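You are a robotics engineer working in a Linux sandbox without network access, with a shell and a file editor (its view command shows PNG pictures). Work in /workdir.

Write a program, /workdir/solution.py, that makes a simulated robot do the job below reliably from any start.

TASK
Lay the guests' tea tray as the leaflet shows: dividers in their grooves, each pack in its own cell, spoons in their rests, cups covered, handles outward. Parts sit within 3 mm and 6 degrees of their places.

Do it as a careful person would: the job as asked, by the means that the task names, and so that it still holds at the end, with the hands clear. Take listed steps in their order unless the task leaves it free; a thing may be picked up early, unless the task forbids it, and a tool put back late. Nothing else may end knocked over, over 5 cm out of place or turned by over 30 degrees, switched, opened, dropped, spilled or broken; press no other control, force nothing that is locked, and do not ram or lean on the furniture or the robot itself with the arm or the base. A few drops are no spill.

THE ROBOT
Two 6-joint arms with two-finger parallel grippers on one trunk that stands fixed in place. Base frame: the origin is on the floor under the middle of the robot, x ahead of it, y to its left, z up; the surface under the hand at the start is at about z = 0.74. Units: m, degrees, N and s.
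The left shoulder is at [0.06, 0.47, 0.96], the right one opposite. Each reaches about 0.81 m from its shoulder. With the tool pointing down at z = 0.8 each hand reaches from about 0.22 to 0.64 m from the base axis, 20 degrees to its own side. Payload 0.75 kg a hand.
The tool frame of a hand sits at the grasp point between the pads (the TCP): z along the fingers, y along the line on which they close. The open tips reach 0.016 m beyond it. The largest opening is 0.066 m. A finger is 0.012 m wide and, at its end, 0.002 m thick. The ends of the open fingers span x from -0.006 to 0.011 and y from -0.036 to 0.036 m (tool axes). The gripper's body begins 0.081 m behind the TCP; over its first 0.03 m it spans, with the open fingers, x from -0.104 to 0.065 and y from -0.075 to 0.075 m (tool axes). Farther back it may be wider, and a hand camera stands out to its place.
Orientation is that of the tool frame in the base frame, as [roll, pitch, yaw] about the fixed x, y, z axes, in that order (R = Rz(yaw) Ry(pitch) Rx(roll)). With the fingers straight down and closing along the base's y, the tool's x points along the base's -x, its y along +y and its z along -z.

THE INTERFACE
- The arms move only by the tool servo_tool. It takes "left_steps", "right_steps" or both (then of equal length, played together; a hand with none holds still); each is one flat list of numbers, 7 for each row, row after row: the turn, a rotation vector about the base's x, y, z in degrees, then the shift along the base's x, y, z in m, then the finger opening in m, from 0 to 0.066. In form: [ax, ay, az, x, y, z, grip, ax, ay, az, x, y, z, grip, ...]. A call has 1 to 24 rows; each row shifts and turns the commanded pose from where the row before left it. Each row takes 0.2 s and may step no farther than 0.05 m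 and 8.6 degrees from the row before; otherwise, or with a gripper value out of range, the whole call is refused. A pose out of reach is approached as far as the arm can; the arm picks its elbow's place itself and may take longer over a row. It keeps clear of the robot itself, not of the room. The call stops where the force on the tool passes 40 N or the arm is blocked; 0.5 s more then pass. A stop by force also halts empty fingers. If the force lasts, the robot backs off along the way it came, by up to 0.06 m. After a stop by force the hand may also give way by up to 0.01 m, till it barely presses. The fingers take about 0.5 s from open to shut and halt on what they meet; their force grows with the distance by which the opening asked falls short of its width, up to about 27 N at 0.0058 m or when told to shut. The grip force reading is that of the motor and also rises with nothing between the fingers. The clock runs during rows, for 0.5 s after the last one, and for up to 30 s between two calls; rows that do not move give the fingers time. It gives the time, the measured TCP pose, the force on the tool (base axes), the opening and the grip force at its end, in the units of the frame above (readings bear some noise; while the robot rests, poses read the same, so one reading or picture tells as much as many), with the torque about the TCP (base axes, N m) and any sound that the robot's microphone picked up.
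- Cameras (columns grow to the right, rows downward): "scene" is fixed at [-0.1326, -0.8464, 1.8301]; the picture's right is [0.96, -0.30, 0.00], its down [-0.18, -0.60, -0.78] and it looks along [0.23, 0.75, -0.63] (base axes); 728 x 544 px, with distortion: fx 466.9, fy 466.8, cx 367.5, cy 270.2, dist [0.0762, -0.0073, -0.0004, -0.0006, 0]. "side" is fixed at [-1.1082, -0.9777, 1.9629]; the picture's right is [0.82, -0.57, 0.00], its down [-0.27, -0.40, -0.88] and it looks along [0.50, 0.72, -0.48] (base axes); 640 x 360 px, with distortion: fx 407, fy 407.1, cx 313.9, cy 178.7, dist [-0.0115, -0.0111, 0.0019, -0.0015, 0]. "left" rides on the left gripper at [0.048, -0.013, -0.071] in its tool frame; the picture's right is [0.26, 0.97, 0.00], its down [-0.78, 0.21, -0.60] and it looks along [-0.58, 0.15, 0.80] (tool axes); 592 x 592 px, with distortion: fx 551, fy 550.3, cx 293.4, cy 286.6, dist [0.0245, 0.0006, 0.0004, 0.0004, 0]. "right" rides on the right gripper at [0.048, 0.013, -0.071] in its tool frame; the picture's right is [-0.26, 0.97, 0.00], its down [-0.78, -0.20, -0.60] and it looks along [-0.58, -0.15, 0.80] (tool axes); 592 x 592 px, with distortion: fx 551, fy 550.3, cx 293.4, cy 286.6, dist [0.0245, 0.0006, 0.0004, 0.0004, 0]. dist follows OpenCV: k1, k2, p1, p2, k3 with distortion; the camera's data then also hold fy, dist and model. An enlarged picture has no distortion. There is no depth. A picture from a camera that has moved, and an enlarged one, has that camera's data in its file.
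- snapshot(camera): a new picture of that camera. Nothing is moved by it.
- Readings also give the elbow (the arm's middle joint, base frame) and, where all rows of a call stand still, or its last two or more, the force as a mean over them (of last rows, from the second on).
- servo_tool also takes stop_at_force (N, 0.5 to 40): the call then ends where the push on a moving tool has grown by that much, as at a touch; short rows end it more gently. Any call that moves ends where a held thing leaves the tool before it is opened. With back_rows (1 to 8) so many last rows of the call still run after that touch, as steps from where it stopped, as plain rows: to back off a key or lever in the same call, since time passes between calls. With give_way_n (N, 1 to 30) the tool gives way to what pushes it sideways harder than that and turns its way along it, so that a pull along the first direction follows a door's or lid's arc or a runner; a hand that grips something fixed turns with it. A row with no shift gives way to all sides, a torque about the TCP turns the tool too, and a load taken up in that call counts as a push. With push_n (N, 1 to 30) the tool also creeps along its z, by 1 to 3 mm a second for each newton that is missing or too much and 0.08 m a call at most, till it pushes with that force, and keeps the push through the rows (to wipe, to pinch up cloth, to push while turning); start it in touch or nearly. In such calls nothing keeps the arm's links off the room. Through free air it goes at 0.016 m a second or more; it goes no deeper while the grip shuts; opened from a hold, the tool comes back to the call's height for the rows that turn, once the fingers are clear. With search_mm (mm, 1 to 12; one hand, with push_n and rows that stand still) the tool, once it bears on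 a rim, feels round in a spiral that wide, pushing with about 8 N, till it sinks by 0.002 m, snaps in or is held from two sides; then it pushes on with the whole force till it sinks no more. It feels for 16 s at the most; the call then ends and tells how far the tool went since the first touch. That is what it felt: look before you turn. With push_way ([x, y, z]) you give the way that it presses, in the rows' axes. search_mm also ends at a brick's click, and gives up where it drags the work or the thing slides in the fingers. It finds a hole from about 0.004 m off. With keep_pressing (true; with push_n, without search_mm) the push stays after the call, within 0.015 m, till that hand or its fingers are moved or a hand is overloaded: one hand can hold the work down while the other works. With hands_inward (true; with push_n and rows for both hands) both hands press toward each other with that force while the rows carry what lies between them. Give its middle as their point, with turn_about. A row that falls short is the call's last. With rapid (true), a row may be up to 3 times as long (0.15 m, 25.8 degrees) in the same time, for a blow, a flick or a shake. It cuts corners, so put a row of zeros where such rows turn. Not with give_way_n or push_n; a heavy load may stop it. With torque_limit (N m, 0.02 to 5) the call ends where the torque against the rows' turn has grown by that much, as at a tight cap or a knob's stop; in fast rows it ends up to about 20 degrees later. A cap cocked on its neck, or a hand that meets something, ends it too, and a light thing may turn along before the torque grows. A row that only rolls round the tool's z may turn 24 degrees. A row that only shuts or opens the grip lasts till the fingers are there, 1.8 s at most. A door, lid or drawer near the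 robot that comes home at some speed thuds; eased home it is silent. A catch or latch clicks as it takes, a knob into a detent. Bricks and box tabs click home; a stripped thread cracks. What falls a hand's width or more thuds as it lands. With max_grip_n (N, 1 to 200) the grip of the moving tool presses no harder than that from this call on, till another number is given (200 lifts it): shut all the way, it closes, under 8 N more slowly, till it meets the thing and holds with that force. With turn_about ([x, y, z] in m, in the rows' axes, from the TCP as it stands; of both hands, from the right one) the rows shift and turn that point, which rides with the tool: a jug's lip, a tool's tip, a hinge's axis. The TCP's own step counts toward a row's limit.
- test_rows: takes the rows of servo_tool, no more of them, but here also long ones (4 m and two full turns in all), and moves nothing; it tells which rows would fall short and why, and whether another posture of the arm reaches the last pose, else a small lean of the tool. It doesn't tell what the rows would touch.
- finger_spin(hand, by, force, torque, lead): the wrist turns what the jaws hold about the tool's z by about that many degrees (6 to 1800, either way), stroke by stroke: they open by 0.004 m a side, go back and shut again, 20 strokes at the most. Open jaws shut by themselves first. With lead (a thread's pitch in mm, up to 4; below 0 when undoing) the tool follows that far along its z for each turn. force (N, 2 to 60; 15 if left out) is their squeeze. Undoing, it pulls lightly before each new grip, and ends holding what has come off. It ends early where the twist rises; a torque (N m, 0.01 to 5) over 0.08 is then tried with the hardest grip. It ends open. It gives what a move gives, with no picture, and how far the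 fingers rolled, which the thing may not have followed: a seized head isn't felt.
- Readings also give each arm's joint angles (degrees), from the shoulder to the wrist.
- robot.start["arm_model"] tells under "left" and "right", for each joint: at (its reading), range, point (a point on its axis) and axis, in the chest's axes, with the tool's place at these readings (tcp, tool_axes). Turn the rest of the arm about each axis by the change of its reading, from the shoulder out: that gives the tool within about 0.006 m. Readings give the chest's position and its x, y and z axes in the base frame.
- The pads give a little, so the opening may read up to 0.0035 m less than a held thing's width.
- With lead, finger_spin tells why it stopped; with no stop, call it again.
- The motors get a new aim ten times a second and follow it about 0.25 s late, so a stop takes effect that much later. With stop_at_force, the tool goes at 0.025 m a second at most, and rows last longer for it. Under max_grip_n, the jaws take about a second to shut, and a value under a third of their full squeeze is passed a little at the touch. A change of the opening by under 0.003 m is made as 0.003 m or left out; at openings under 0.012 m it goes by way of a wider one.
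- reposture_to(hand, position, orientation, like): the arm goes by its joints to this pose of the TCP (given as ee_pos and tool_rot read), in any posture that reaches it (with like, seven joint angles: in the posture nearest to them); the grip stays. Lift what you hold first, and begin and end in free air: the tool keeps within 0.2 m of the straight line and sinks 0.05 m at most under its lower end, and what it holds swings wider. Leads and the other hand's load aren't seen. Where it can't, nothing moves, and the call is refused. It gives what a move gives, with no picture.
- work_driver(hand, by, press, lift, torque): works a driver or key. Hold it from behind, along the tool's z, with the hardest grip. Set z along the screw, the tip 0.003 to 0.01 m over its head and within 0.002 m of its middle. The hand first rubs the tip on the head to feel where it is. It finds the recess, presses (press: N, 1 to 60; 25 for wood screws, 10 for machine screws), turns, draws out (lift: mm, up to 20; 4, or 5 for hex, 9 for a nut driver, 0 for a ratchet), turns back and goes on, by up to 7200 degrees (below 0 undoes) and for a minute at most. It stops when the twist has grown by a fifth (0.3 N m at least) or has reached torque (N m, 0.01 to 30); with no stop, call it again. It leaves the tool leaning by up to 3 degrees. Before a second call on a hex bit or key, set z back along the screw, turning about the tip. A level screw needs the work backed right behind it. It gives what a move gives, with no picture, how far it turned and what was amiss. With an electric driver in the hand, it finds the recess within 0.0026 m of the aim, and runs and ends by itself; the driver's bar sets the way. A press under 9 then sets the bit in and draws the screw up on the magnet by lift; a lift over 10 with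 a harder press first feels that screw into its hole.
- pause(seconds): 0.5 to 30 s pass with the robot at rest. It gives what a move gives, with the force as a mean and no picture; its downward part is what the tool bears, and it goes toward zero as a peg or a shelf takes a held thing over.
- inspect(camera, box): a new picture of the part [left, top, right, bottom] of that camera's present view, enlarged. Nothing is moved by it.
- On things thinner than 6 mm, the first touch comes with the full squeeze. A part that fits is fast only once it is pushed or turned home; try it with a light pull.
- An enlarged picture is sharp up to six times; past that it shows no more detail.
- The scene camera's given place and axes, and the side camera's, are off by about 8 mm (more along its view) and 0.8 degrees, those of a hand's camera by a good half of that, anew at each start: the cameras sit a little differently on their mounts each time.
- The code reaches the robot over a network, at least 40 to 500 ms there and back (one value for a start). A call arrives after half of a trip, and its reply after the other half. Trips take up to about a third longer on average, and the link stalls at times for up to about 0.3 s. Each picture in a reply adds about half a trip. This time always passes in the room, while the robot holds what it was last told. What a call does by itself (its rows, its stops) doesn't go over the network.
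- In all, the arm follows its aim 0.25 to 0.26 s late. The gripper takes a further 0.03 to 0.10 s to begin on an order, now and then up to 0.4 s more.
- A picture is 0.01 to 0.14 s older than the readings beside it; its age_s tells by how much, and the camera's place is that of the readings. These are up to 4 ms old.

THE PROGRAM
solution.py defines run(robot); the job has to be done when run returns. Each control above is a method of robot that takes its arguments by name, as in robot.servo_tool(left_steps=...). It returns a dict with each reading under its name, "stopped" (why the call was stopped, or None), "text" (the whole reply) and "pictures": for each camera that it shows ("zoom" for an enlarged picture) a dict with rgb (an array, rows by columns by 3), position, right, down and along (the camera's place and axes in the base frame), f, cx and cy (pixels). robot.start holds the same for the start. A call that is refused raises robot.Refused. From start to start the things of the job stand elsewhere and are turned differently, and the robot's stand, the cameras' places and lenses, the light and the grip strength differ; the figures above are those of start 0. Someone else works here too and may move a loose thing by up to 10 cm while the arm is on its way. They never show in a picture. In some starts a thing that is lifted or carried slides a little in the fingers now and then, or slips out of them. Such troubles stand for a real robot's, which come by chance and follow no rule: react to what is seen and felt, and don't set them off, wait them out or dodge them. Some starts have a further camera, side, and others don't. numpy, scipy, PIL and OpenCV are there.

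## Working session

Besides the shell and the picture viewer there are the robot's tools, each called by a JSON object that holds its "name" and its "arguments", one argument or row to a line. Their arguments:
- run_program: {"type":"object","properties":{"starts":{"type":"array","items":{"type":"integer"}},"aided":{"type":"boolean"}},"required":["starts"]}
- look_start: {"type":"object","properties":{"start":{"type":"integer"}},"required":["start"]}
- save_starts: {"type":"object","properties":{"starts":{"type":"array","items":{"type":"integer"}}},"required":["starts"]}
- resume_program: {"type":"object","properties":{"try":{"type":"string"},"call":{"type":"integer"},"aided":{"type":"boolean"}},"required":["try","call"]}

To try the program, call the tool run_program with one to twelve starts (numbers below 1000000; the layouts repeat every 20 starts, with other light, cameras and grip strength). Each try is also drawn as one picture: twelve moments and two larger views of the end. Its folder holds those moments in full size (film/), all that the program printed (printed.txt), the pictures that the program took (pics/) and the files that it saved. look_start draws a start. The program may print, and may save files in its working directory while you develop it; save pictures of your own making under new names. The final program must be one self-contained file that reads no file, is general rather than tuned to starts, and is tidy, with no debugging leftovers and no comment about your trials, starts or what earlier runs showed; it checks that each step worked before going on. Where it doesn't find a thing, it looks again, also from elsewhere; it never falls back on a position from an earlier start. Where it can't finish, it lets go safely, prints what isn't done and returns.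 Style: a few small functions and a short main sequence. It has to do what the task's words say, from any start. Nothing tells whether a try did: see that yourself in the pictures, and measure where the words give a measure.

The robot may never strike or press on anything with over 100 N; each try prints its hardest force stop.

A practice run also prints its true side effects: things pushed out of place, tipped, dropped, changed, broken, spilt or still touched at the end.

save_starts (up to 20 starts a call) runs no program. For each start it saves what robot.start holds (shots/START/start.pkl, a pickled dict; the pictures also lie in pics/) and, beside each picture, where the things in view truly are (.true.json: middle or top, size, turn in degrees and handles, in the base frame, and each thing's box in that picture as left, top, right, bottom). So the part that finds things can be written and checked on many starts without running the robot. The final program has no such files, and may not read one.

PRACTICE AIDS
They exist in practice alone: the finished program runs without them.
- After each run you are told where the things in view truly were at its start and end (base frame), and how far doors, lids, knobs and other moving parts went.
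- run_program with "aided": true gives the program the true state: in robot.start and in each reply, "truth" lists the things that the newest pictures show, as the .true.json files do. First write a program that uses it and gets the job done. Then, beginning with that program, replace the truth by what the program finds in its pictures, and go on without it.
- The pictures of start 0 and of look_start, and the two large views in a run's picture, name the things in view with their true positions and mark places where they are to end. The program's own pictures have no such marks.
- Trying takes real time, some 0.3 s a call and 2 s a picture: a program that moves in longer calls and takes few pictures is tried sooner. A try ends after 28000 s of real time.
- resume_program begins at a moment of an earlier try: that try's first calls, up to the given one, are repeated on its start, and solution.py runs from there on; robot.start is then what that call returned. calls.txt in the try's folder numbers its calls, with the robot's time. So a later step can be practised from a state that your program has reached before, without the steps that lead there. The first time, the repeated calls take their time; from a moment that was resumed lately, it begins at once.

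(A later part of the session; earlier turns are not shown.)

```bash
cd /workdir && wc -l src/*.py && ls runs | tail -8
```

```text
  126 src/a_geom.py
  139 src/b_shape.py
  132 src/c_view.py
  137 src/d_arm.py
   31 src/e_look.py
  112 src/f_calibrate.py
  137 src/g_find.py
  208 src/h_plan.py
  191 src/i_world.py
  255 src/j_job.py
 1468 total
019_start17
020_start17
021_start17
021_start6
022_start17
022_start2
022_start6
022_start8
```

```bash
cd /workdir && cat src/i_world.py
```

```text
# ---------------------------------------------------------------- what is known of the table

GOOD = 0.36
SEARCH_AREA = (0.24, 0.72), (-0.52, 0.66)


class Trouble(Exception):
    """A step did not work out and has to be tried afresh."""


class Part:
    """A part with its pose (None while it is held or lost) and the place in the tray that it has been given."""

    def __init__(self, name, kind, colour):
        self.name, self.kind, self.colour = name, kind, colour
        self.pose = self.place = None


class Job:
    """The arms, and where the tray, the boards and the parts are."""

    def __init__(self, robot):
        self.arms = [Arm(robot, side) for side in SIGN]
        self.parts = [Part(name, step.kind, colour) for step in STEPS for name, colour in zip(step.names, step.colours)]
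        self.fixtures = self.ground = self.drawn_to = None

    @property
    def tray(self):
        return self.fixtures[0][1]

    def standing(self, but=None):
        return [(part.kind.shape, part.pose) for part in self.parts if part is not but and part.pose is not None]

    def terrain(self, but=None):
        return Terrain(self.ground, self.fixtures + self.standing(but))

    def around(self, point, but=None):
        """The things that may hide something at a point."""
        return [(shape, T, -0.4 * MM) for shape, T in self.fixtures + self.standing(but) if norm(T[:2, 3] - point[:2]) < shape.radius + 0.1]

    def move_fixture(self, k, T):
        """Notes a new pose of the tray or a board, and of what stands on it."""
        shape, old = self.fixtures[k]
        T = shift(*T[:2, 3], TABLE) @ turn("z", heading(T))
        for part in self.parts:
            if part.pose is not None and (abs((inv(old) @ part.pose)[:2, 3]) < shape.corners[:, :2].max(0)).all():
                part.pose = T @ inv(old) @ part.pose
        self.fixtures[k] = shape, T


def home(arm):
    return shift(0.25, -SIGN[arm.side] * 0.45, 1.08) @ turn("y", 180)


def park(arm, terrain):
    if norm((arm.tool - home(arm))[:3, 3]) > 0.04:
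        arm.follow(route(arm, home(arm), terrain, hand(66)))


def travel(job, arm, goal, load=()):
    """Takes the tool to a pose over everything, after the other hand has made room."""
    terrain = job.terrain()
    park(job.arms[arm is job.arms[0]], terrain)
    body = np.vstack([hand(round(arm.width / MM)), load]) if len(load) else hand(66)
    arm.follow(route(arm, goal, terrain, body), 0.7 if len(load) else 1)


def survey(job):
    """Looks over the whole table with both hands and calibrates them on what they see."""
    views = []
    for arm in job.arms:
        arm.jump(home(arm))
    for arm, ys in zip(job.arms, ((-0.12, 0.64), (-0.5, 0.25))):
        arm.lens.mask(fingers(66), arm.lens.pose @ inv(arm.mount), 2 * MM)
        points, own = grid((0.27, 0.74), ys, 0.05, TABLE + 0.04).reshape(-1, 3), []
        for _ in range(9):
            arm.move(best_outlook(arm, points, own, 0.38), 1)
            own.append(arm.look())
        arm.move(home(arm), 1)
        calibrate_camera(arm, own)
        views += own
    align_views(job.arms, views)
    job.fixtures = find_fixtures(views)
    for reaches, freedom in STAGES:
        job.fixtures, misfits = bundle(job.arms, views, job.fixtures, reaches, freedom)
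    note("calibrated", len(misfits), np.median(misfits), (misfits > 5).sum(), job.tray[:2, 3], heading(job.tray))  #D
    return views


def locate(job, part, views, area):
    """Finds a part in the views: in its stand, or else by its colour."""
    kind, known = part.kind, [(shape, T, 0) for shape, T in job.standing()]
    stands = {DIVIDERS: job.fixtures[1][1] @ shift(np.array([-75, 0, 75]) * MM, 0, 8 * MM),
              SPOONS: job.fixtures[2][1] @ shift(np.array([-90, -35]) * MM, -76 * MM, 20 * MM)}
    for T in stands.get(kind, ()):
        if all(norm(T[:3, 3] - other[:3, 3]) > 0.02 for _, other, _ in known):
            T, score, _ = fit(kind.shape, T, best_views(views, T[:3, 3], 8), (6, 4, 2, 1, 1), spread(2, 3), job.around(T[:3, 3]))
            if score > 0.45:
                part.pose = T
                return
    for spot in likely_spots(kind, part.colour, views, grid(*area, 0.005, TABLE + 0.005), known)[:12]:
        score, T = identify(kind, part.colour, views, spot, known)
        if score > GOOD and all(shape.depth(moved(inv(other) @ T, kind.inside)).max() < 3 * MM for shape, other, _ in known):
            part.pose = T
            note(" located", part.name, score, T[:3, 3] * 1e3, tilt(T))  #D
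            return


def locate_lost(job, views, area):
    for part in sorted(job.parts, key=lambda part: part.kind is MILKS):
        if part.pose is None:
            locate(job, part, views, area)


def look_over(job, area, count=4):
    """New views of an area, by the hand on whose side it lies."""
    arm, views = job.arms[int(np.mean(area[1]) < 0.04)], []
    arm.gap, points = OPEN, grid(*area, 0.03, TABLE + 0.03).reshape(-1, 3)
    for _ in range(count):
        travel(job, arm, best_outlook(arm, points, views, 0.28))
        views.append(arm.look())
    return views


def square(point, half=0.14):
    return np.array([np.clip(point[k] + np.array([-half, half]), *SEARCH_AREA[k]) for k in (0, 1)])


def refind_fixture(job, k, views):
    """Fits the tray or a board to views of it, wherever near its last place it now stands."""
    (shape, old), others = job.fixtures[k], [(shape, T, 1.5 * MM) for shape, T in job.standing()]
    rough = find_slab(views, shape, old[1, 3] + np.array([-0.12, 0.12]), heading(old) + np.arange(-30, 31, 2), job.fixtures[:k] + job.fixtures[k + 1:])
    fits = [fit(shape, T, views, (12, 8, 5, 3, 2, 1, 1), spread((0.01, 0.01, 4), (10, 10, 0.05)), others) for T in (old, rough)]
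    T, score, _ = max(fits, key=lambda f: f[1])
    note(" fixture", k, [round(f[1], 2) for f in fits], dp(old, T))  #D
    if score > 0.3:
        job.move_fixture(k, T)


def review(job, area):
    """Looks over an area anew and brings up to date whatever stands in it."""
    note("REVIEW", np.ravel(area))  #D
    views, (low, high) = look_over(job, area), np.transpose(area)
    for k, (shape, T) in enumerate(job.fixtures):
        if (abs(T[:2, 3] - (low + high) / 2) < (high - low) / 2 + 0.06).all():
            refind_fixture(job, k, views)
    for part in job.parts:
        if part.pose is not None and ((low < part.pose[:2, 3]) & (part.pose[:2, 3] < high)).all():
            confirm(job, part, views)
    locate_lost(job, views, area)
    keep("job", state(job))  #D


def confirm(job, part, views):
    """Fits a part anew. If it should be in plain sight and is not there, it counts as lost."""
    shape, others = part.kind.shape, job.around(part.pose[:3, 3], part)
    reaches = (10, 6, 3, 2, 1.5) if len(views) == 1 else (5, 3, 2, 1, 1)
    T, score, _ = fit(shape, part.pose, views, reaches, spread(1, 2), others)
    samples = sum(len(view.outline(shape, T, others)[0]) for view in views)
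    colour = votes(views, part.colour, moved(T, part.kind.inside)).mean() * (1 + 0.5 / len(views))
    note("  confirm", part.name, score, samples, colour, dp(part.pose, T))  #D
    if score > 0.3:
        part.pose = T
    elif samples > 30:
        part.pose = part.place = None
    return score > 0.3


def search(job, part, near):
    """Looks for a lost part: round a point first, then over each part of the table."""
    xs, ys = SEARCH_AREA
    areas = [(half, (y, y + 0.4)) for y in (0.26, -0.13, -0.52) for half in ((0.47, xs[1]), (xs[0], 0.5))]
    for area in [square(near), *sorted(areas, key=lambda area: norm(np.mean(area, 1) - near[:2]))]:
        if part.pose is None:
            review(job, area)
    if part.pose is None:
        raise Trouble(f"the {part.name} was not found")


def take_stock(job):
    views = survey(job)
    locate_lost(job, views, SEARCH_AREA)
    job.ground = bare_ground(views, job.fixtures + job.standing())
    keep("job", state(job))  #D
    for step in STEPS:
        board = job.fixtures[1 + (step.side == "right")][1][:2, 3]
        for dx, dy in (0.06, -0.07), (0.06, 0.07), (-0.06, 0):
            if any(part.kind is step.kind and part.pose is None for part in job.parts):
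                review(job, square(board + (dx, dy)))
```

```bash
cd /workdir && cat src/j_job.py
```

```text
# ---------------------------------------------------------------- handling

SEARCH_OFFSETS = np.array([(0, 0), (0, 0), (1, 1), (-1, -1), (1, -1), (-1, 1), (0, 0), (2, 0), (-2, 0), (0, 2), (0, -2)]) * 0.45 * MM


def holding(arm, carry):
    return arm.gap == 0 and abs(arm.width - carry.width * MM) < 4.5 * MM


def let_go(arm, width):
    arm.set_gap(opening(width) * MM)
    arm.move(arm.tool @ shift(z=-BACK))


def pick(job, part, carry):
    """Takes a part up; gives its pose in the tool's frame."""
    arm = carry.arm
    part.pose, arm.gap = carry.start, opening(carry.width) * MM
    travel(job, arm, carry.start @ carry.grip @ shift(z=-BACK))
    for back in (0.03, 0):
        if not confirm(job, part, [arm.look()]) or apart(part.kind, carry.start, part.pose) > 6 * MM:
            arm.move(carry.start @ carry.grip @ shift(z=-BACK))
            raise Trouble("it is not where it was")
        tool = part.pose @ carry.grip @ shift(z=-back)
        arm.move(tool)
        arm.trim(PINCH, moved(tool, PINCH[None])[0], (2 if back else 1) * MM, tries=4)
    arm.set_gap(0, max_grip_n=part.kind.squeeze)
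    off = untwist(inv(arm.tool) @ part.pose @ carry.grip)
    note("  gripped", arm.width * 1e3, dp(np.eye(4), twist(off)))  #D
    if not holding(arm, carry):
        let_go(arm, carry.width)
        raise Trouble("the grip missed")
    part.pose = None
    return twist(off * (0, 1, 0, 1, 0, 1)) @ inv(carry.grip)


def held_pose(arm, shape, hold, view):
    """Where a part sits in the fingers, between which it may have slid or turned."""
    tool, fits = view.pose @ inv(arm.mount), []
    slips = [shift(*PINCH) @ shift(z=dz * MM) @ turn("y", angle) @ shift(*-PINCH) for dz in (0, 6) for angle in (0, -8, 8, -18, 18)]
    for slip in slips:
        fits.append(fit(shape, tool @ slip @ hold, [view], (16, 10, 6, 3, 2, 2), spread(1, 1)))
        if fits[0][1] > 0.45:
            break
    T, score, _ = max(fits, key=lambda f: f[1])
    note("  held", score, len(fits), dp(hold, inv(tool) @ T))  #D
    return inv(tool) @ T if score > 0.25 else hold


def refit_tray(job, view, held=()):
    """Fits the tray to a close view. It is trouble if the tray should show and does not."""
    others = [(shape, T, 1.5 * MM) for shape, T in [*job.standing(), *held]]
    T, score, _ = fit(TRAY, job.tray, [view], (8, 4, 2, 1, 1), spread((0.02, 0.02, 0.2), (1, 1, 0.1)), others)
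    samples = len(view.outline(TRAY, T, others)[0])
    note("  tray", score, samples, dp(job.tray, T))  #D
    if score > 0.33:
        job.move_fixture(0, T)
    elif samples > 40 and score < 0.2:
        raise Trouble("the tray is not where it was")


def enter(arm, foot, mouth):
    """Tries gently to pass a point of the held part through a narrow mouth."""
    arm.trim(foot, mouth, 0.35 * MM, 2.3 * MM)
    for depth in (4 * MM, 6 * MM):
        steps, ways = arm.steps_to(foot, mouth)
        arm.nudge(np.array([0, steps[1] * (1 + depth / ways[1]), 0]), touching=True)
        note("   enter", (moved(arm.tool, foot[None])[0] - mouth) * 1e3, arm.force)  #D
        if moved(arm.tool, foot[None])[0, 2] < mouth[2] - 2.5 * MM:
            return True
    return False


def lower(arm, end, hold):
    """Lowers a held part in short steps; gives the height at which it came to bear."""
    def height():
        return (arm.tool @ hold)[2, 3] - end[2, 3]

    for aim in np.linspace(height(), -0.003, int(height() / 0.007 + 2.4))[1:]:
        arm.move(shift(z=aim) @ end @ inv(hold), 0.3, touching=True)
        note("   lower", aim * 1e3, dp(end, arm.tool @ hold), arm.force)  #D
        if height() - max(aim, 0) > 3.5 * MM:
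            break
    return height()


def put(job, part, arm, hold, end):
    """Carries a held part to a place of the tray, to its stand or to level ground, until it is seated there."""
    kind, spot = part.kind, inv(job.tray) @ end
    in_tray = any(norm((place - spot)[:3, 3]) < 5 * MM for step in STEPS for place in step.places)
    rim = kind.rim * in_tray
    travel(job, arm, shift(z=rim + 0.02) @ end @ inv(hold), moved(hold, skin(kind.shape.hulls, 10 * MM)))
    for k, offset in enumerate([None, *SEARCH_OFFSETS]):
        view = arm.look()
        hold = held_pose(arm, kind.shape, hold, view)
        if in_tray:
            refit_tray(job, view, [(kind.shape, arm.tool @ hold)])
            end = job.tray @ spot
        if offset is None or np.degrees(norm(untwist(inv(end) @ arm.tool @ hold)[:3])) > 1.2:
            arm.move(shift(z=rim + 0.004) @ end @ inv(hold))
        if offset is None:
            continue
        if rim == 0 or enter(arm, hold[:3, 3], (shift(z=rim) @ end @ shift(*offset))[:3, 3]):
            rim = lower(arm, end, hold)
            note("  lowered to", rim * 1e3, "try", k, dp(end, arm.tool @ hold))  #D
            if rim < 2.5 * MM:
                part.pose = end
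                return
        arm.trim(hold[:3, 3], (shift(z=rim) @ end)[:3, 3], MM, 3 * MM, 2)
    arm.move(shift(z=0.05) @ arm.tool)
    raise Trouble("it does not go in")


def carry_over(job, part, carry):
    """One carry. If the part cannot be put where it should go, it goes back to where it came from."""
    arm, hold = carry.arm, pick(job, part, carry)
    for end in carry.end, carry.start:
        try:
            arm.move(shift(z=0.03) @ arm.tool)
            put(job, part, arm, hold, end)
            break
        except (Trouble, Stopped) as trouble:
            note("TROUBLE in put", trouble, arm.width * 1e3)  #D
            if not holding(arm, carry):
                break
    let_go(arm, carry.width)
    if part.pose is None or end is carry.start:
        raise Trouble("it was not put down where it should be")
    view = arm.look()
    refit_tray(job, view)
    if not confirm(job, part, [view]):
        raise Trouble("it does not stand where it was put")


def draw_tray(job):
    """Draws the tray nearer by its rim where the arms could not otherwise serve all its places."""
    terrain = job.terrain()
    loose = [(shape, T) for shape, T in job.standing() if (abs((inv(job.tray) @ T)[:2, 3]) > (0.17, 0.12)).any()]
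    pull = (better_tray_pose(job.arms, job.tray, Terrain(job.ground, job.fixtures[1:] + loose)) - job.tray)[:3, 3]
    note("pull", pull * 1e3)  #D
    if not pull.any():
        return
    holds = np.array([job.tray @ turn("z", side) @ shift(along, -(0.167 if side % 180 else 0.117), z) @ turn("z", flip) @ turn("y", 180 + lean)
                      for side, flip, lean, z in itertools.product((0, 90, 180, 270), (0, 180), range(-40, 41, 10), (0.0285, 0.0295))
                      for along in np.arange(-0.15, 0.151, 0.01) if abs(along) < (0.101 if side % 180 else 1)]) @ shift(*-PINCH)
    aside = norm(unit((holds - job.tray)[:, :2, 3]) - unit(pull[:2]))
    costs = np.array([reach_cost(arm, holds) + reach_cost(arm, shift(*pull) @ holds) for arm in job.arms])
    costs += terrain.crowding(holds, hand(17)) + (aside / 0.12) ** 2 + 500 * holds[:, 2, 3]
    a, k = np.unravel_index(costs.argmin(), costs.shape)
    if np.isinf(costs.min()):
        return
    arm, grip = job.arms[a], inv(job.tray) @ holds[k]
    note(" pull grip", arm.side, costs.min() - 380, grip[:3, 3] * 1e3, 180 - tilt(grip))  #D
    travel(job, arm, holds[k] @ shift(z=-BACK))
    refit_tray(job, arm.look())
    arm.gap = 17 * MM
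    for back in (0.015, 0):
        arm.move(job.tray @ grip @ shift(z=-back))
        arm.trim(PINCH, moved(job.tray @ grip @ shift(z=-back), PINCH[None])[0], MM, tries=4)
    arm.set_gap(0, max_grip_n=200)
    note(" rim gripped", arm.width * 1e3)  #D
    start, sag = arm.tool, arm.sag.copy()
    arm.follow(arm.solve(shift(*np.linspace(0 * pull, pull, 4)[1:].T) @ start), 0.25)
    for _ in range(3):
        note(" pulled", ((arm.tool - start)[:3, 3] - pull) * 1e3, arm.force)  #D
        if norm((arm.tool - start)[:3, 3] - pull) > 4 * MM:
            arm.move(shift(*pull) @ start, 0.25)
    arm.sag = sag
    arm.move(arm.tool, 0.3, touching=True)
    job.move_fixture(0, shift(*(arm.tool - start)[:2, 3]) @ job.tray)
    let_go(arm, 6)
    review(job, square(job.tray[:2, 3], 0.16))


# ---------------------------------------------------------------- the job

def misplaced(job, part, place):
    """Whether a part is farther from a place than a good result allows."""
    offs = [untwist(inv(job.tray @ place @ twin) @ part.pose) for twin in part.kind.twins]
    off = min(offs, key=lambda x: norm(x[:3]))
    angle = np.degrees(norm(off[:2] if len(offs) > 4 else off[:3]))
    note("  off", part.name, off[3:] * 1e3, angle)  #D
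    return norm(off[3:]) > 2.5 * MM or angle > 4.5


def next_carry(job, step, parts, place):
    """The cheapest way to begin bringing one of these parts to a place."""
    vacant = [job.tray @ T for T in step.places if not any(part.place is T for part in job.parts)]
    plans = [(plan_carry(job.arms, step.kind, part.pose, job.tray @ place, [], job.terrain(part)), part) for part in parts]
    if min(carry.cost for carry, _ in plans) > CARRY_COST + 2.5:
        plans = []
        for part in parts:
            terrain = job.terrain(part)
            stops = possible_stops(step.kind, part.pose, vacant, job.tray, terrain)
            plans.append((plan_carry(job.arms, step.kind, part.pose, job.tray @ place, stops, terrain), part))
    return min(plans, key=lambda plan: plan[0].cost)


def fill(job, step, name, place):
    """Brings a part of that name to a place of the tray, by as many carries and fresh tries as it takes."""
    last_seen = job.fixtures[1 + (step.side == "right")][1]
    for _ in range(8):
        free = [part for part in job.parts if part.name == name and part.place is None]
        try:
            for part in free:
                search(job, part, last_seen[:2, 3])
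            if job.drawn_to is None or norm((job.drawn_to - job.tray)[:2, 3]) > 0.015:
                draw_tray(job)
                job.drawn_to = job.tray
            carry, part = next_carry(job, step, free, place)
            note("CARRY", name, carry.arm.side, carry.cost, "final" if carry.final else "stop", carry.start[:2, 3], carry.end[:2, 3], "lean", 180 - tilt(np.array([carry.start, carry.end]) @ carry.grip), carry.width)  #D
            keep("job", state(job))  #D
            if np.isinf(carry.cost):
                return
            carry_over(job, part, carry)
            if carry.final and not misplaced(job, part, place):
                part.place = place
                return
        except (Trouble, Stopped) as trouble:
            note("TROUBLE", name, trouble)  #D
            busy = max(job.arms, key=lambda arm: norm((arm.tool - home(arm))[:3, 3]))
            last_seen = busy.tool
            review(job, square(last_seen[:2, 3]))
            if isinstance(trouble, Trouble) and "put" in str(trouble) or "tray" in str(trouble):
                review(job, square(job.tray[:2, 3], 0.16))


def check(job):
    """Looks the tray over, and frees the places whose parts do not sit as they should."""
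    review(job, square(job.tray[:2, 3], 0.16))
    for part in job.parts:
        if part.place is not None and misplaced(job, part, part.place):
            part.place = None


def open_places(job):
    """What is still to do, in the leaflet's order; within a step the farthest place comes first."""
    tasks = [(k, -norm((job.tray @ place)[:3, 3] - shoulder(step.side)), step, name, place) for k, step in enumerate(STEPS)
             for name, place in zip(step.names, step.places) if not any(part.place is place for part in job.parts)]
    return [task[2:] for task in sorted(tasks, key=lambda task: task[:2])]


def run(robot):
    job = Job(robot)
    take_stock(job)
    for _ in range(1):
        for task in open_places(job):
            fill(job, *task)
        check(job)
    for arm in job.arms:
        park(arm, job.terrain())
    for _, name, _ in open_places(job):
        print("Not done:", name)
```

```bash
cd /workdir && cat src/a_geom.py src/d_arm.py src/e_look.py
```

```text
"""Lays the guests' tea tray as the leaflet shows.

The hand cameras find the tray and the parts by fitting their known shapes to the pictures.
The tray also serves as the target on which both arms are calibrated.
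Lengths are metres (shapes are written in millimetres), angles degrees, poses 4 x 4 matrices.
"""
import collections
import copy
import functools
import itertools

import cv2
import numpy as np
from scipy.ndimage import percentile_filter
from scipy.spatial import ConvexHull
from scipy.spatial.transform import Rotation

MM = 0.001
TABLE = 0.74
BOARD = TABLE + 0.008
OPEN = 0.066


# ---------------------------------------------------------------- poses

def turn(axis, angle):
    i, j = {"x": (1, 2), "y": (2, 0), "z": (0, 1)}[axis]
    a = np.radians(angle)
    T = np.tile(np.eye(4), np.shape(a) + (1, 1))
    T[..., i, i] = T[..., j, j] = np.cos(a)
    T[..., j, i], T[..., i, j] = np.sin(a), -np.sin(a)
    return T


def shift(x=0.0, y=0.0, z=0.0):
    p = np.stack(np.broadcast_arrays(x, y, z), -1)
    T = np.tile(np.eye(4), p.shape[:-1] + (1, 1))
    T[..., :3, 3] = p
    return T


def pose(R, p):
    T = shift(*p)
    T[:3, :3] = R
    return T


def twist(x):
    """The pose with rotation vector x[:3] (radians) and shift x[3:]."""
    return pose(Rotation.from_rotvec(x[:3]).as_matrix(), x[3:])


def untwist(T):
    return np.r_[Rotation.from_matrix(T[:3, :3]).as_rotvec(), T[:3, 3]]


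def inv(T):
    return np.linalg.inv(T)


def moved(T, points):
    return points @ np.swapaxes(T[..., :3, :3], -1, -2) + T[..., None, :3, 3]


def norm(v):
    return np.linalg.norm(v, axis=-1)


def unit(v):
    return v / (norm(v)[..., None] + 1e-12)


def heading(T):
    return np.degrees(np.arctan2(T[1, 0], T[0, 0]))


def tilt(T):
    return np.degrees(np.arccos(np.clip(T[..., 2, 2], -1, 1)))


def spread(degrees, millimetres):
    """Standard deviations of a twist."""
    return np.r_[np.radians(degrees) * np.ones(3), np.multiply(millimetres, MM) * np.ones(3)]


# ---------------------------------------------------------------- kinematics

UPPER, FORE, HAND, BEND = 0.30594, 0.3, 0.1997, 11.31
SIGN = {"left": -1, "right": 1}
JOINT_LOW, JOINT_HIGH = (-100, -98, 24, -125, 12, -168), (150, 69, 168, 125, 121, 168)


def shoulder(side):
    return np.array([0.06, -SIGN[side] * 0.47, 0.96])


def links(side, q):
    """Poses of the elbow, the wrist and the tool at joint angles q."""
    s, q = SIGN[side], np.moveaxis(q, -1, 0)
    elbow = shift(*shoulder(side)) @ turn("z", s * q[0]) @ turn("y", q[1] + BEND) @ shift(z=UPPER)
    wrist = elbow @ turn("y", q[2] - BEND - 90) @ shift(FORE)
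    hand = wrist @ turn("x", s * q[3]) @ turn("y", q[4]) @ turn("x", s * q[5])
    return elbow, wrist, hand @ turn("y", 90) @ shift(z=HAND)


def forward(side, q):
    return links(side, q)[2]


def inverse(side, T):
    """Joint angles for tool poses; beyond its reach the arm comes out stretched."""
    s, w = SIGN[side], T[..., :3, 3] - HAND * T[..., :3, 2] - shoulder(side)
    waist = np.degrees(np.arctan2(w[..., 1], w[..., 0]))
    bend = np.arccos(np.clip((norm(w) ** 2 - UPPER ** 2 - FORE ** 2) / (2 * UPPER * FORE), -1, 1))
    lift = np.arctan2(norm(w[..., :2]), w[..., 2]) - np.arctan2(FORE * np.sin(bend), UPPER + FORE * np.cos(bend))
    M = turn("y", 90 - np.degrees(lift + bend)) @ turn("z", -waist) @ T @ turn("y", -90)
    return np.stack([s * waist, np.degrees(lift) - BEND, np.degrees(bend) + BEND,
                     s * np.degrees(np.arctan2(M[..., 1, 0], -M[..., 2, 0])),
                     np.degrees(np.arccos(np.clip(M[..., 0, 0], -1, 1))),
                     s * np.degrees(np.arctan2(M[..., 0, 1], M[..., 0, 2]))], -1)


def slack(q):
    """Degrees left to the nearest joint limit."""
    return np.minimum(q - JOINT_LOW, JOINT_HIGH - q).min(-1)



# ---------------------------------------------------------------- the arms

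PLAY = np.array([0.13, 0.8, 0.42, 0.2, 0.2, 0.2])
ERROR_SPREAD = np.r_[2, 2, 2, 2, 2, 4, spread((0.4, 0.4, 0.01), 2), spread(0.3, 0.7)]


class Stopped(Exception):
    """A move ended early."""


class Arm:
    """One arm. Its methods take and give true poses; the calibration links them to the motors' readings."""

    def __init__(self, robot, side):
        self.robot, self.side, self.errors = robot, side, np.zeros(18)
        self.take(robot.start)
        self.aim, self.wrist, self.gap, self.sag = self.read, self.angles[3:], OPEN, np.array([0, -1, -0.3, 0, 0, 0])
        self.lens = View(robot.start["pictures"][side])
        self.mount = self.given_mount = inv(self.read) @ self.lens.read

    def take(self, reply):
        """Keeps a reply's readings; the joint angles and the tool's pose refine each other."""
        read = pose(Rotation.from_euler("xyz", reply[self.side + "_tool_rot"], degrees=True).as_matrix(), reply[self.side + "_ee_pos"])
        q, weight = np.delete(reply[self.side + "_joint angles"], 2), 1 / spread(1, 1)
        back = inv(forward(self.side, q))
        J = np.array([untwist(back @ T) for T in forward(self.side, q + 0.01 * np.eye(6))]) * 100 * weight
        self.angles = q + np.linalg.solve(J @ J.T + np.eye(6), J @ (untwist(back @ read) * weight))
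        self.read, self.width = forward(self.side, self.angles), reply[self.side + "_width"]
        self.force = np.array(reply[self.side + "_ft_force"])

    def base(self, errors):
        return shift(*shoulder(self.side)) @ twist(errors[6:12]) @ shift(*-shoulder(self.side))

    def true(self, read, errors=None):
        e = self.errors if errors is None else errors
        return self.base(e) @ forward(self.side, inverse(self.side, read) + e[:6]) @ twist(e[12:])

    def solve(self, T):
        """Motor angles for true tool poses."""
        return inverse(self.side, inv(self.base(self.errors)) @ T @ inv(twist(self.errors[12:]))) - self.errors[:6]

    @property
    def tool(self):
        return self.true(self.read)

    def look(self):
        view = View(self.robot.snapshot(camera=self.side)["pictures"][self.side])
        view.arm, view.tool_read = self, view.read @ inv(self.given_mount)
        view.pose = self.camera(view)
        view.mask(fingers(round(self.width / MM)), view.pose @ inv(self.mount), 1 * MM)
        keep("view", self.side, view.pose, self.width, self.tool)  #D
        return view

    def camera(self, view, errors=None):
        return self.true(view.tool_read, errors) @ self.mount

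    def jump(self, T):
        """Goes by the joints to an absolute pose, which also fixes the pose that later rows start from."""
        q = self.solve(T)
        T = forward(self.side, q)
        rot, position = Rotation.from_matrix(T[:3, :3]).as_euler("xyz", degrees=True).round(1), T[:3, 3].round(4)
        self.take(self.robot.reposture_to(hand=self.side, position=position.tolist(), orientation=rot.tolist(), like=np.insert(q, 2, 0).tolist()))
        self.aim = pose(Rotation.from_euler("xyz", rot, degrees=True).as_matrix(), position)

    def send(self, poses, **options):
        """Plays commanded poses, one a row. Rows are rounded so that the wrist keeps its place."""
        for first in range(0, len(poses), 24):
            rows = []
            for T in poses[first:first + 24]:
                spin = np.degrees(untwist(T @ inv(self.aim))[:3]).round(1)
                R = Rotation.from_rotvec(spin, degrees=True).as_matrix() @ self.aim[:3, :3]
                step = (T[:3, 3] + HAND * (R[:, 2] - T[:3, 2]) - self.aim[:3, 3]).round(4)
                self.aim = pose(R, self.aim[:3, 3] + step)
                rows += [*spin, *step, self.gap]
            reply = self.robot.servo_tool(**{self.side + "_steps": [float(v) for v in rows]}, **options)
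            self.take(reply)
            if reply["stopped"]:
                self.aim = self.read
                raise Stopped(reply["stopped"])

    def follow(self, waypoints, pace=1.0, touching=False):
        """Goes through motor angles, taking up each joint's play. In free air it also learns the sag."""
        poses, start = [], self.angles
        for goal in waypoints:
            step = goal - start
            lead = self.sag + PLAY * np.sign(step) * (abs(step) > 0.05)
            poses += [forward(self.side, start + lead), *leg(self.side, start + lead, goal + lead, pace)]
            start, self.wrist = goal, (goal + lead)[3:]
        self.send(poses)
        if not touching:
            self.sag += (0.3, 0.8, 0.6, 0.2, 0.2, 0.2) * (abs(step) > PLAY) * np.clip(goal - self.angles, -1.5, 1.5)

    def move(self, T, pace=0.5, touching=False):
        self.follow([self.solve(T)], pace, touching)

    def steps_to(self, point, target):
        """The turns of waist, shoulder and elbow that take a point of the tool to a target, and the way each makes up."""
        here, *near = moved(self.true(forward(self.side, self.angles + 0.01 * np.eye(4, 6, -1))), point[None])[:, 0]
        J = 100 * (np.array(near) - here)
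        steps = np.linalg.solve(J.T, target - here)
        return steps, steps * [norm(J[0]), norm(J[1]), norm(np.cross(J[2], unit(J[1])))]

    def nudge(self, steps, touching=False):
        """Turns waist, shoulder and elbow a little. The wrist, which moves in jerks, keeps its aim."""
        steps = np.clip(steps, -1.5, 1.5)
        goal = self.angles[:3] + steps
        lead = self.sag[:3] + np.where(steps != 0, np.sign(steps) * PLAY[:3], (0, 0.6 * PLAY[1], 0))
        self.send([forward(self.side, np.r_[goal + lead, self.wrist])])
        if not touching:
            self.sag[:3] += 0.35 * (steps != 0) * np.clip(goal - self.angles[:3], -0.4, 0.4)

    def trim(self, point, target, tolerance, height=0.0, tries=10):
        """Lines a point of the tool up with a target, so that the shoulder alone would lower it there from a height."""
        for k in range(tries):
            steps, ways = self.steps_to(point, target)
            steps[1], ways[1] = steps[1] * (1 - height / ways[1]), (ways[1] - height) * tolerance / (1.4 * MM)
            if (abs(ways) < tolerance).all():
                break
            self.nudge(steps * (abs(ways) > 0.7 * tolerance))
        note("   trim", k, ways * 1e3, self.sag[:3])  #D

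    def set_gap(self, gap, **options):
        self.gap = gap
        self.send([self.aim], **options)


def leg(side, start, goal, pace):
    """Row poses from one set of joint angles to another, eased at both ends."""
    T = forward(side, np.linspace(start, goal, 41))
    spin = Rotation.from_matrix(T[1:, :3, :3] @ T[:-1, :3, :3].swapaxes(1, 2)).magnitude()
    length = np.r_[0, np.maximum(norm(np.diff(T[:, :3, 3], axis=0)) / 0.048, np.degrees(spin) / 8.2).cumsum()] / pace
    count = int(length[-1]) + 2 - (length[-1] < 0.4)
    speeds = np.minimum(1, np.minimum(np.arange(count) + 0.5, count - np.arange(count) - 0.5))
    share = np.interp(speeds.cumsum() / speeds.sum() * length[-1], length, np.linspace(0, 1, 41))
    return list(forward(side, start + share[:, None] * (goal - start)))

# ---------------------------------------------------------------- choosing where to look from

def grid(xs, ys, step, z=0.0):
    x, y = np.meshgrid(np.arange(*xs, step), np.arange(*ys, step), indexing="ij")
    return np.stack([x, y, np.full_like(x, z)], -1)


@functools.cache
def outlooks(side):
    """Tool poses high above everything on the table, in all manner of directions."""
    u = np.random.default_rng(0).uniform((-40, 0.2, 0.94, -45, -25, -180), (80, 0.58, 1.16, 30, 25, 180), (3200, 6)).T
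    T = (shift(*shoulder(side)[:2]) @ turn("z", SIGN[side] * u[0]) @ shift(u[1], 0, u[2])
         @ turn("x", u[4]) @ turn("y", 180 - u[3]) @ turn("z", u[5]))
    hand, q = moved(T, PALM.corners), inverse(side, T)
    safe = (hand[..., 2].min(1) > 0.94) & (hand[..., 0].max(1) < 0.66) & (T[:, 0, 3] > 0.2)
    return T[safe & (slack(q) > 8) & (abs(q[:, 3]) < 60) & (q[:, 4] > 30)]


def best_outlook(arm, points, earlier, near):
    """The tool pose that adds most to what the earlier views show of the points."""
    T = outlooks(arm.side)
    cameras, lens = T @ arm.mount, arm.lens
    rays = cameras[:, None, :3, 3] - points
    worth = lens.shows(lens.project(moved(lens.pose @ inv(cameras), points))) * unit(rays)[..., 2] * np.minimum(1, near / norm(rays))
    for view in earlier:
        apart = norm(unit(rays) - unit(view.pose[:3, 3] - points))
        worth = worth * np.where(view.shows(view.project(points)), np.clip(apart, 0.15, 0.55), 1)
    effort = abs(arm.solve(T) - arm.angles).max(1)
    return T[(worth.sum(1) / (1 + effort / 400)).argmax()]
```

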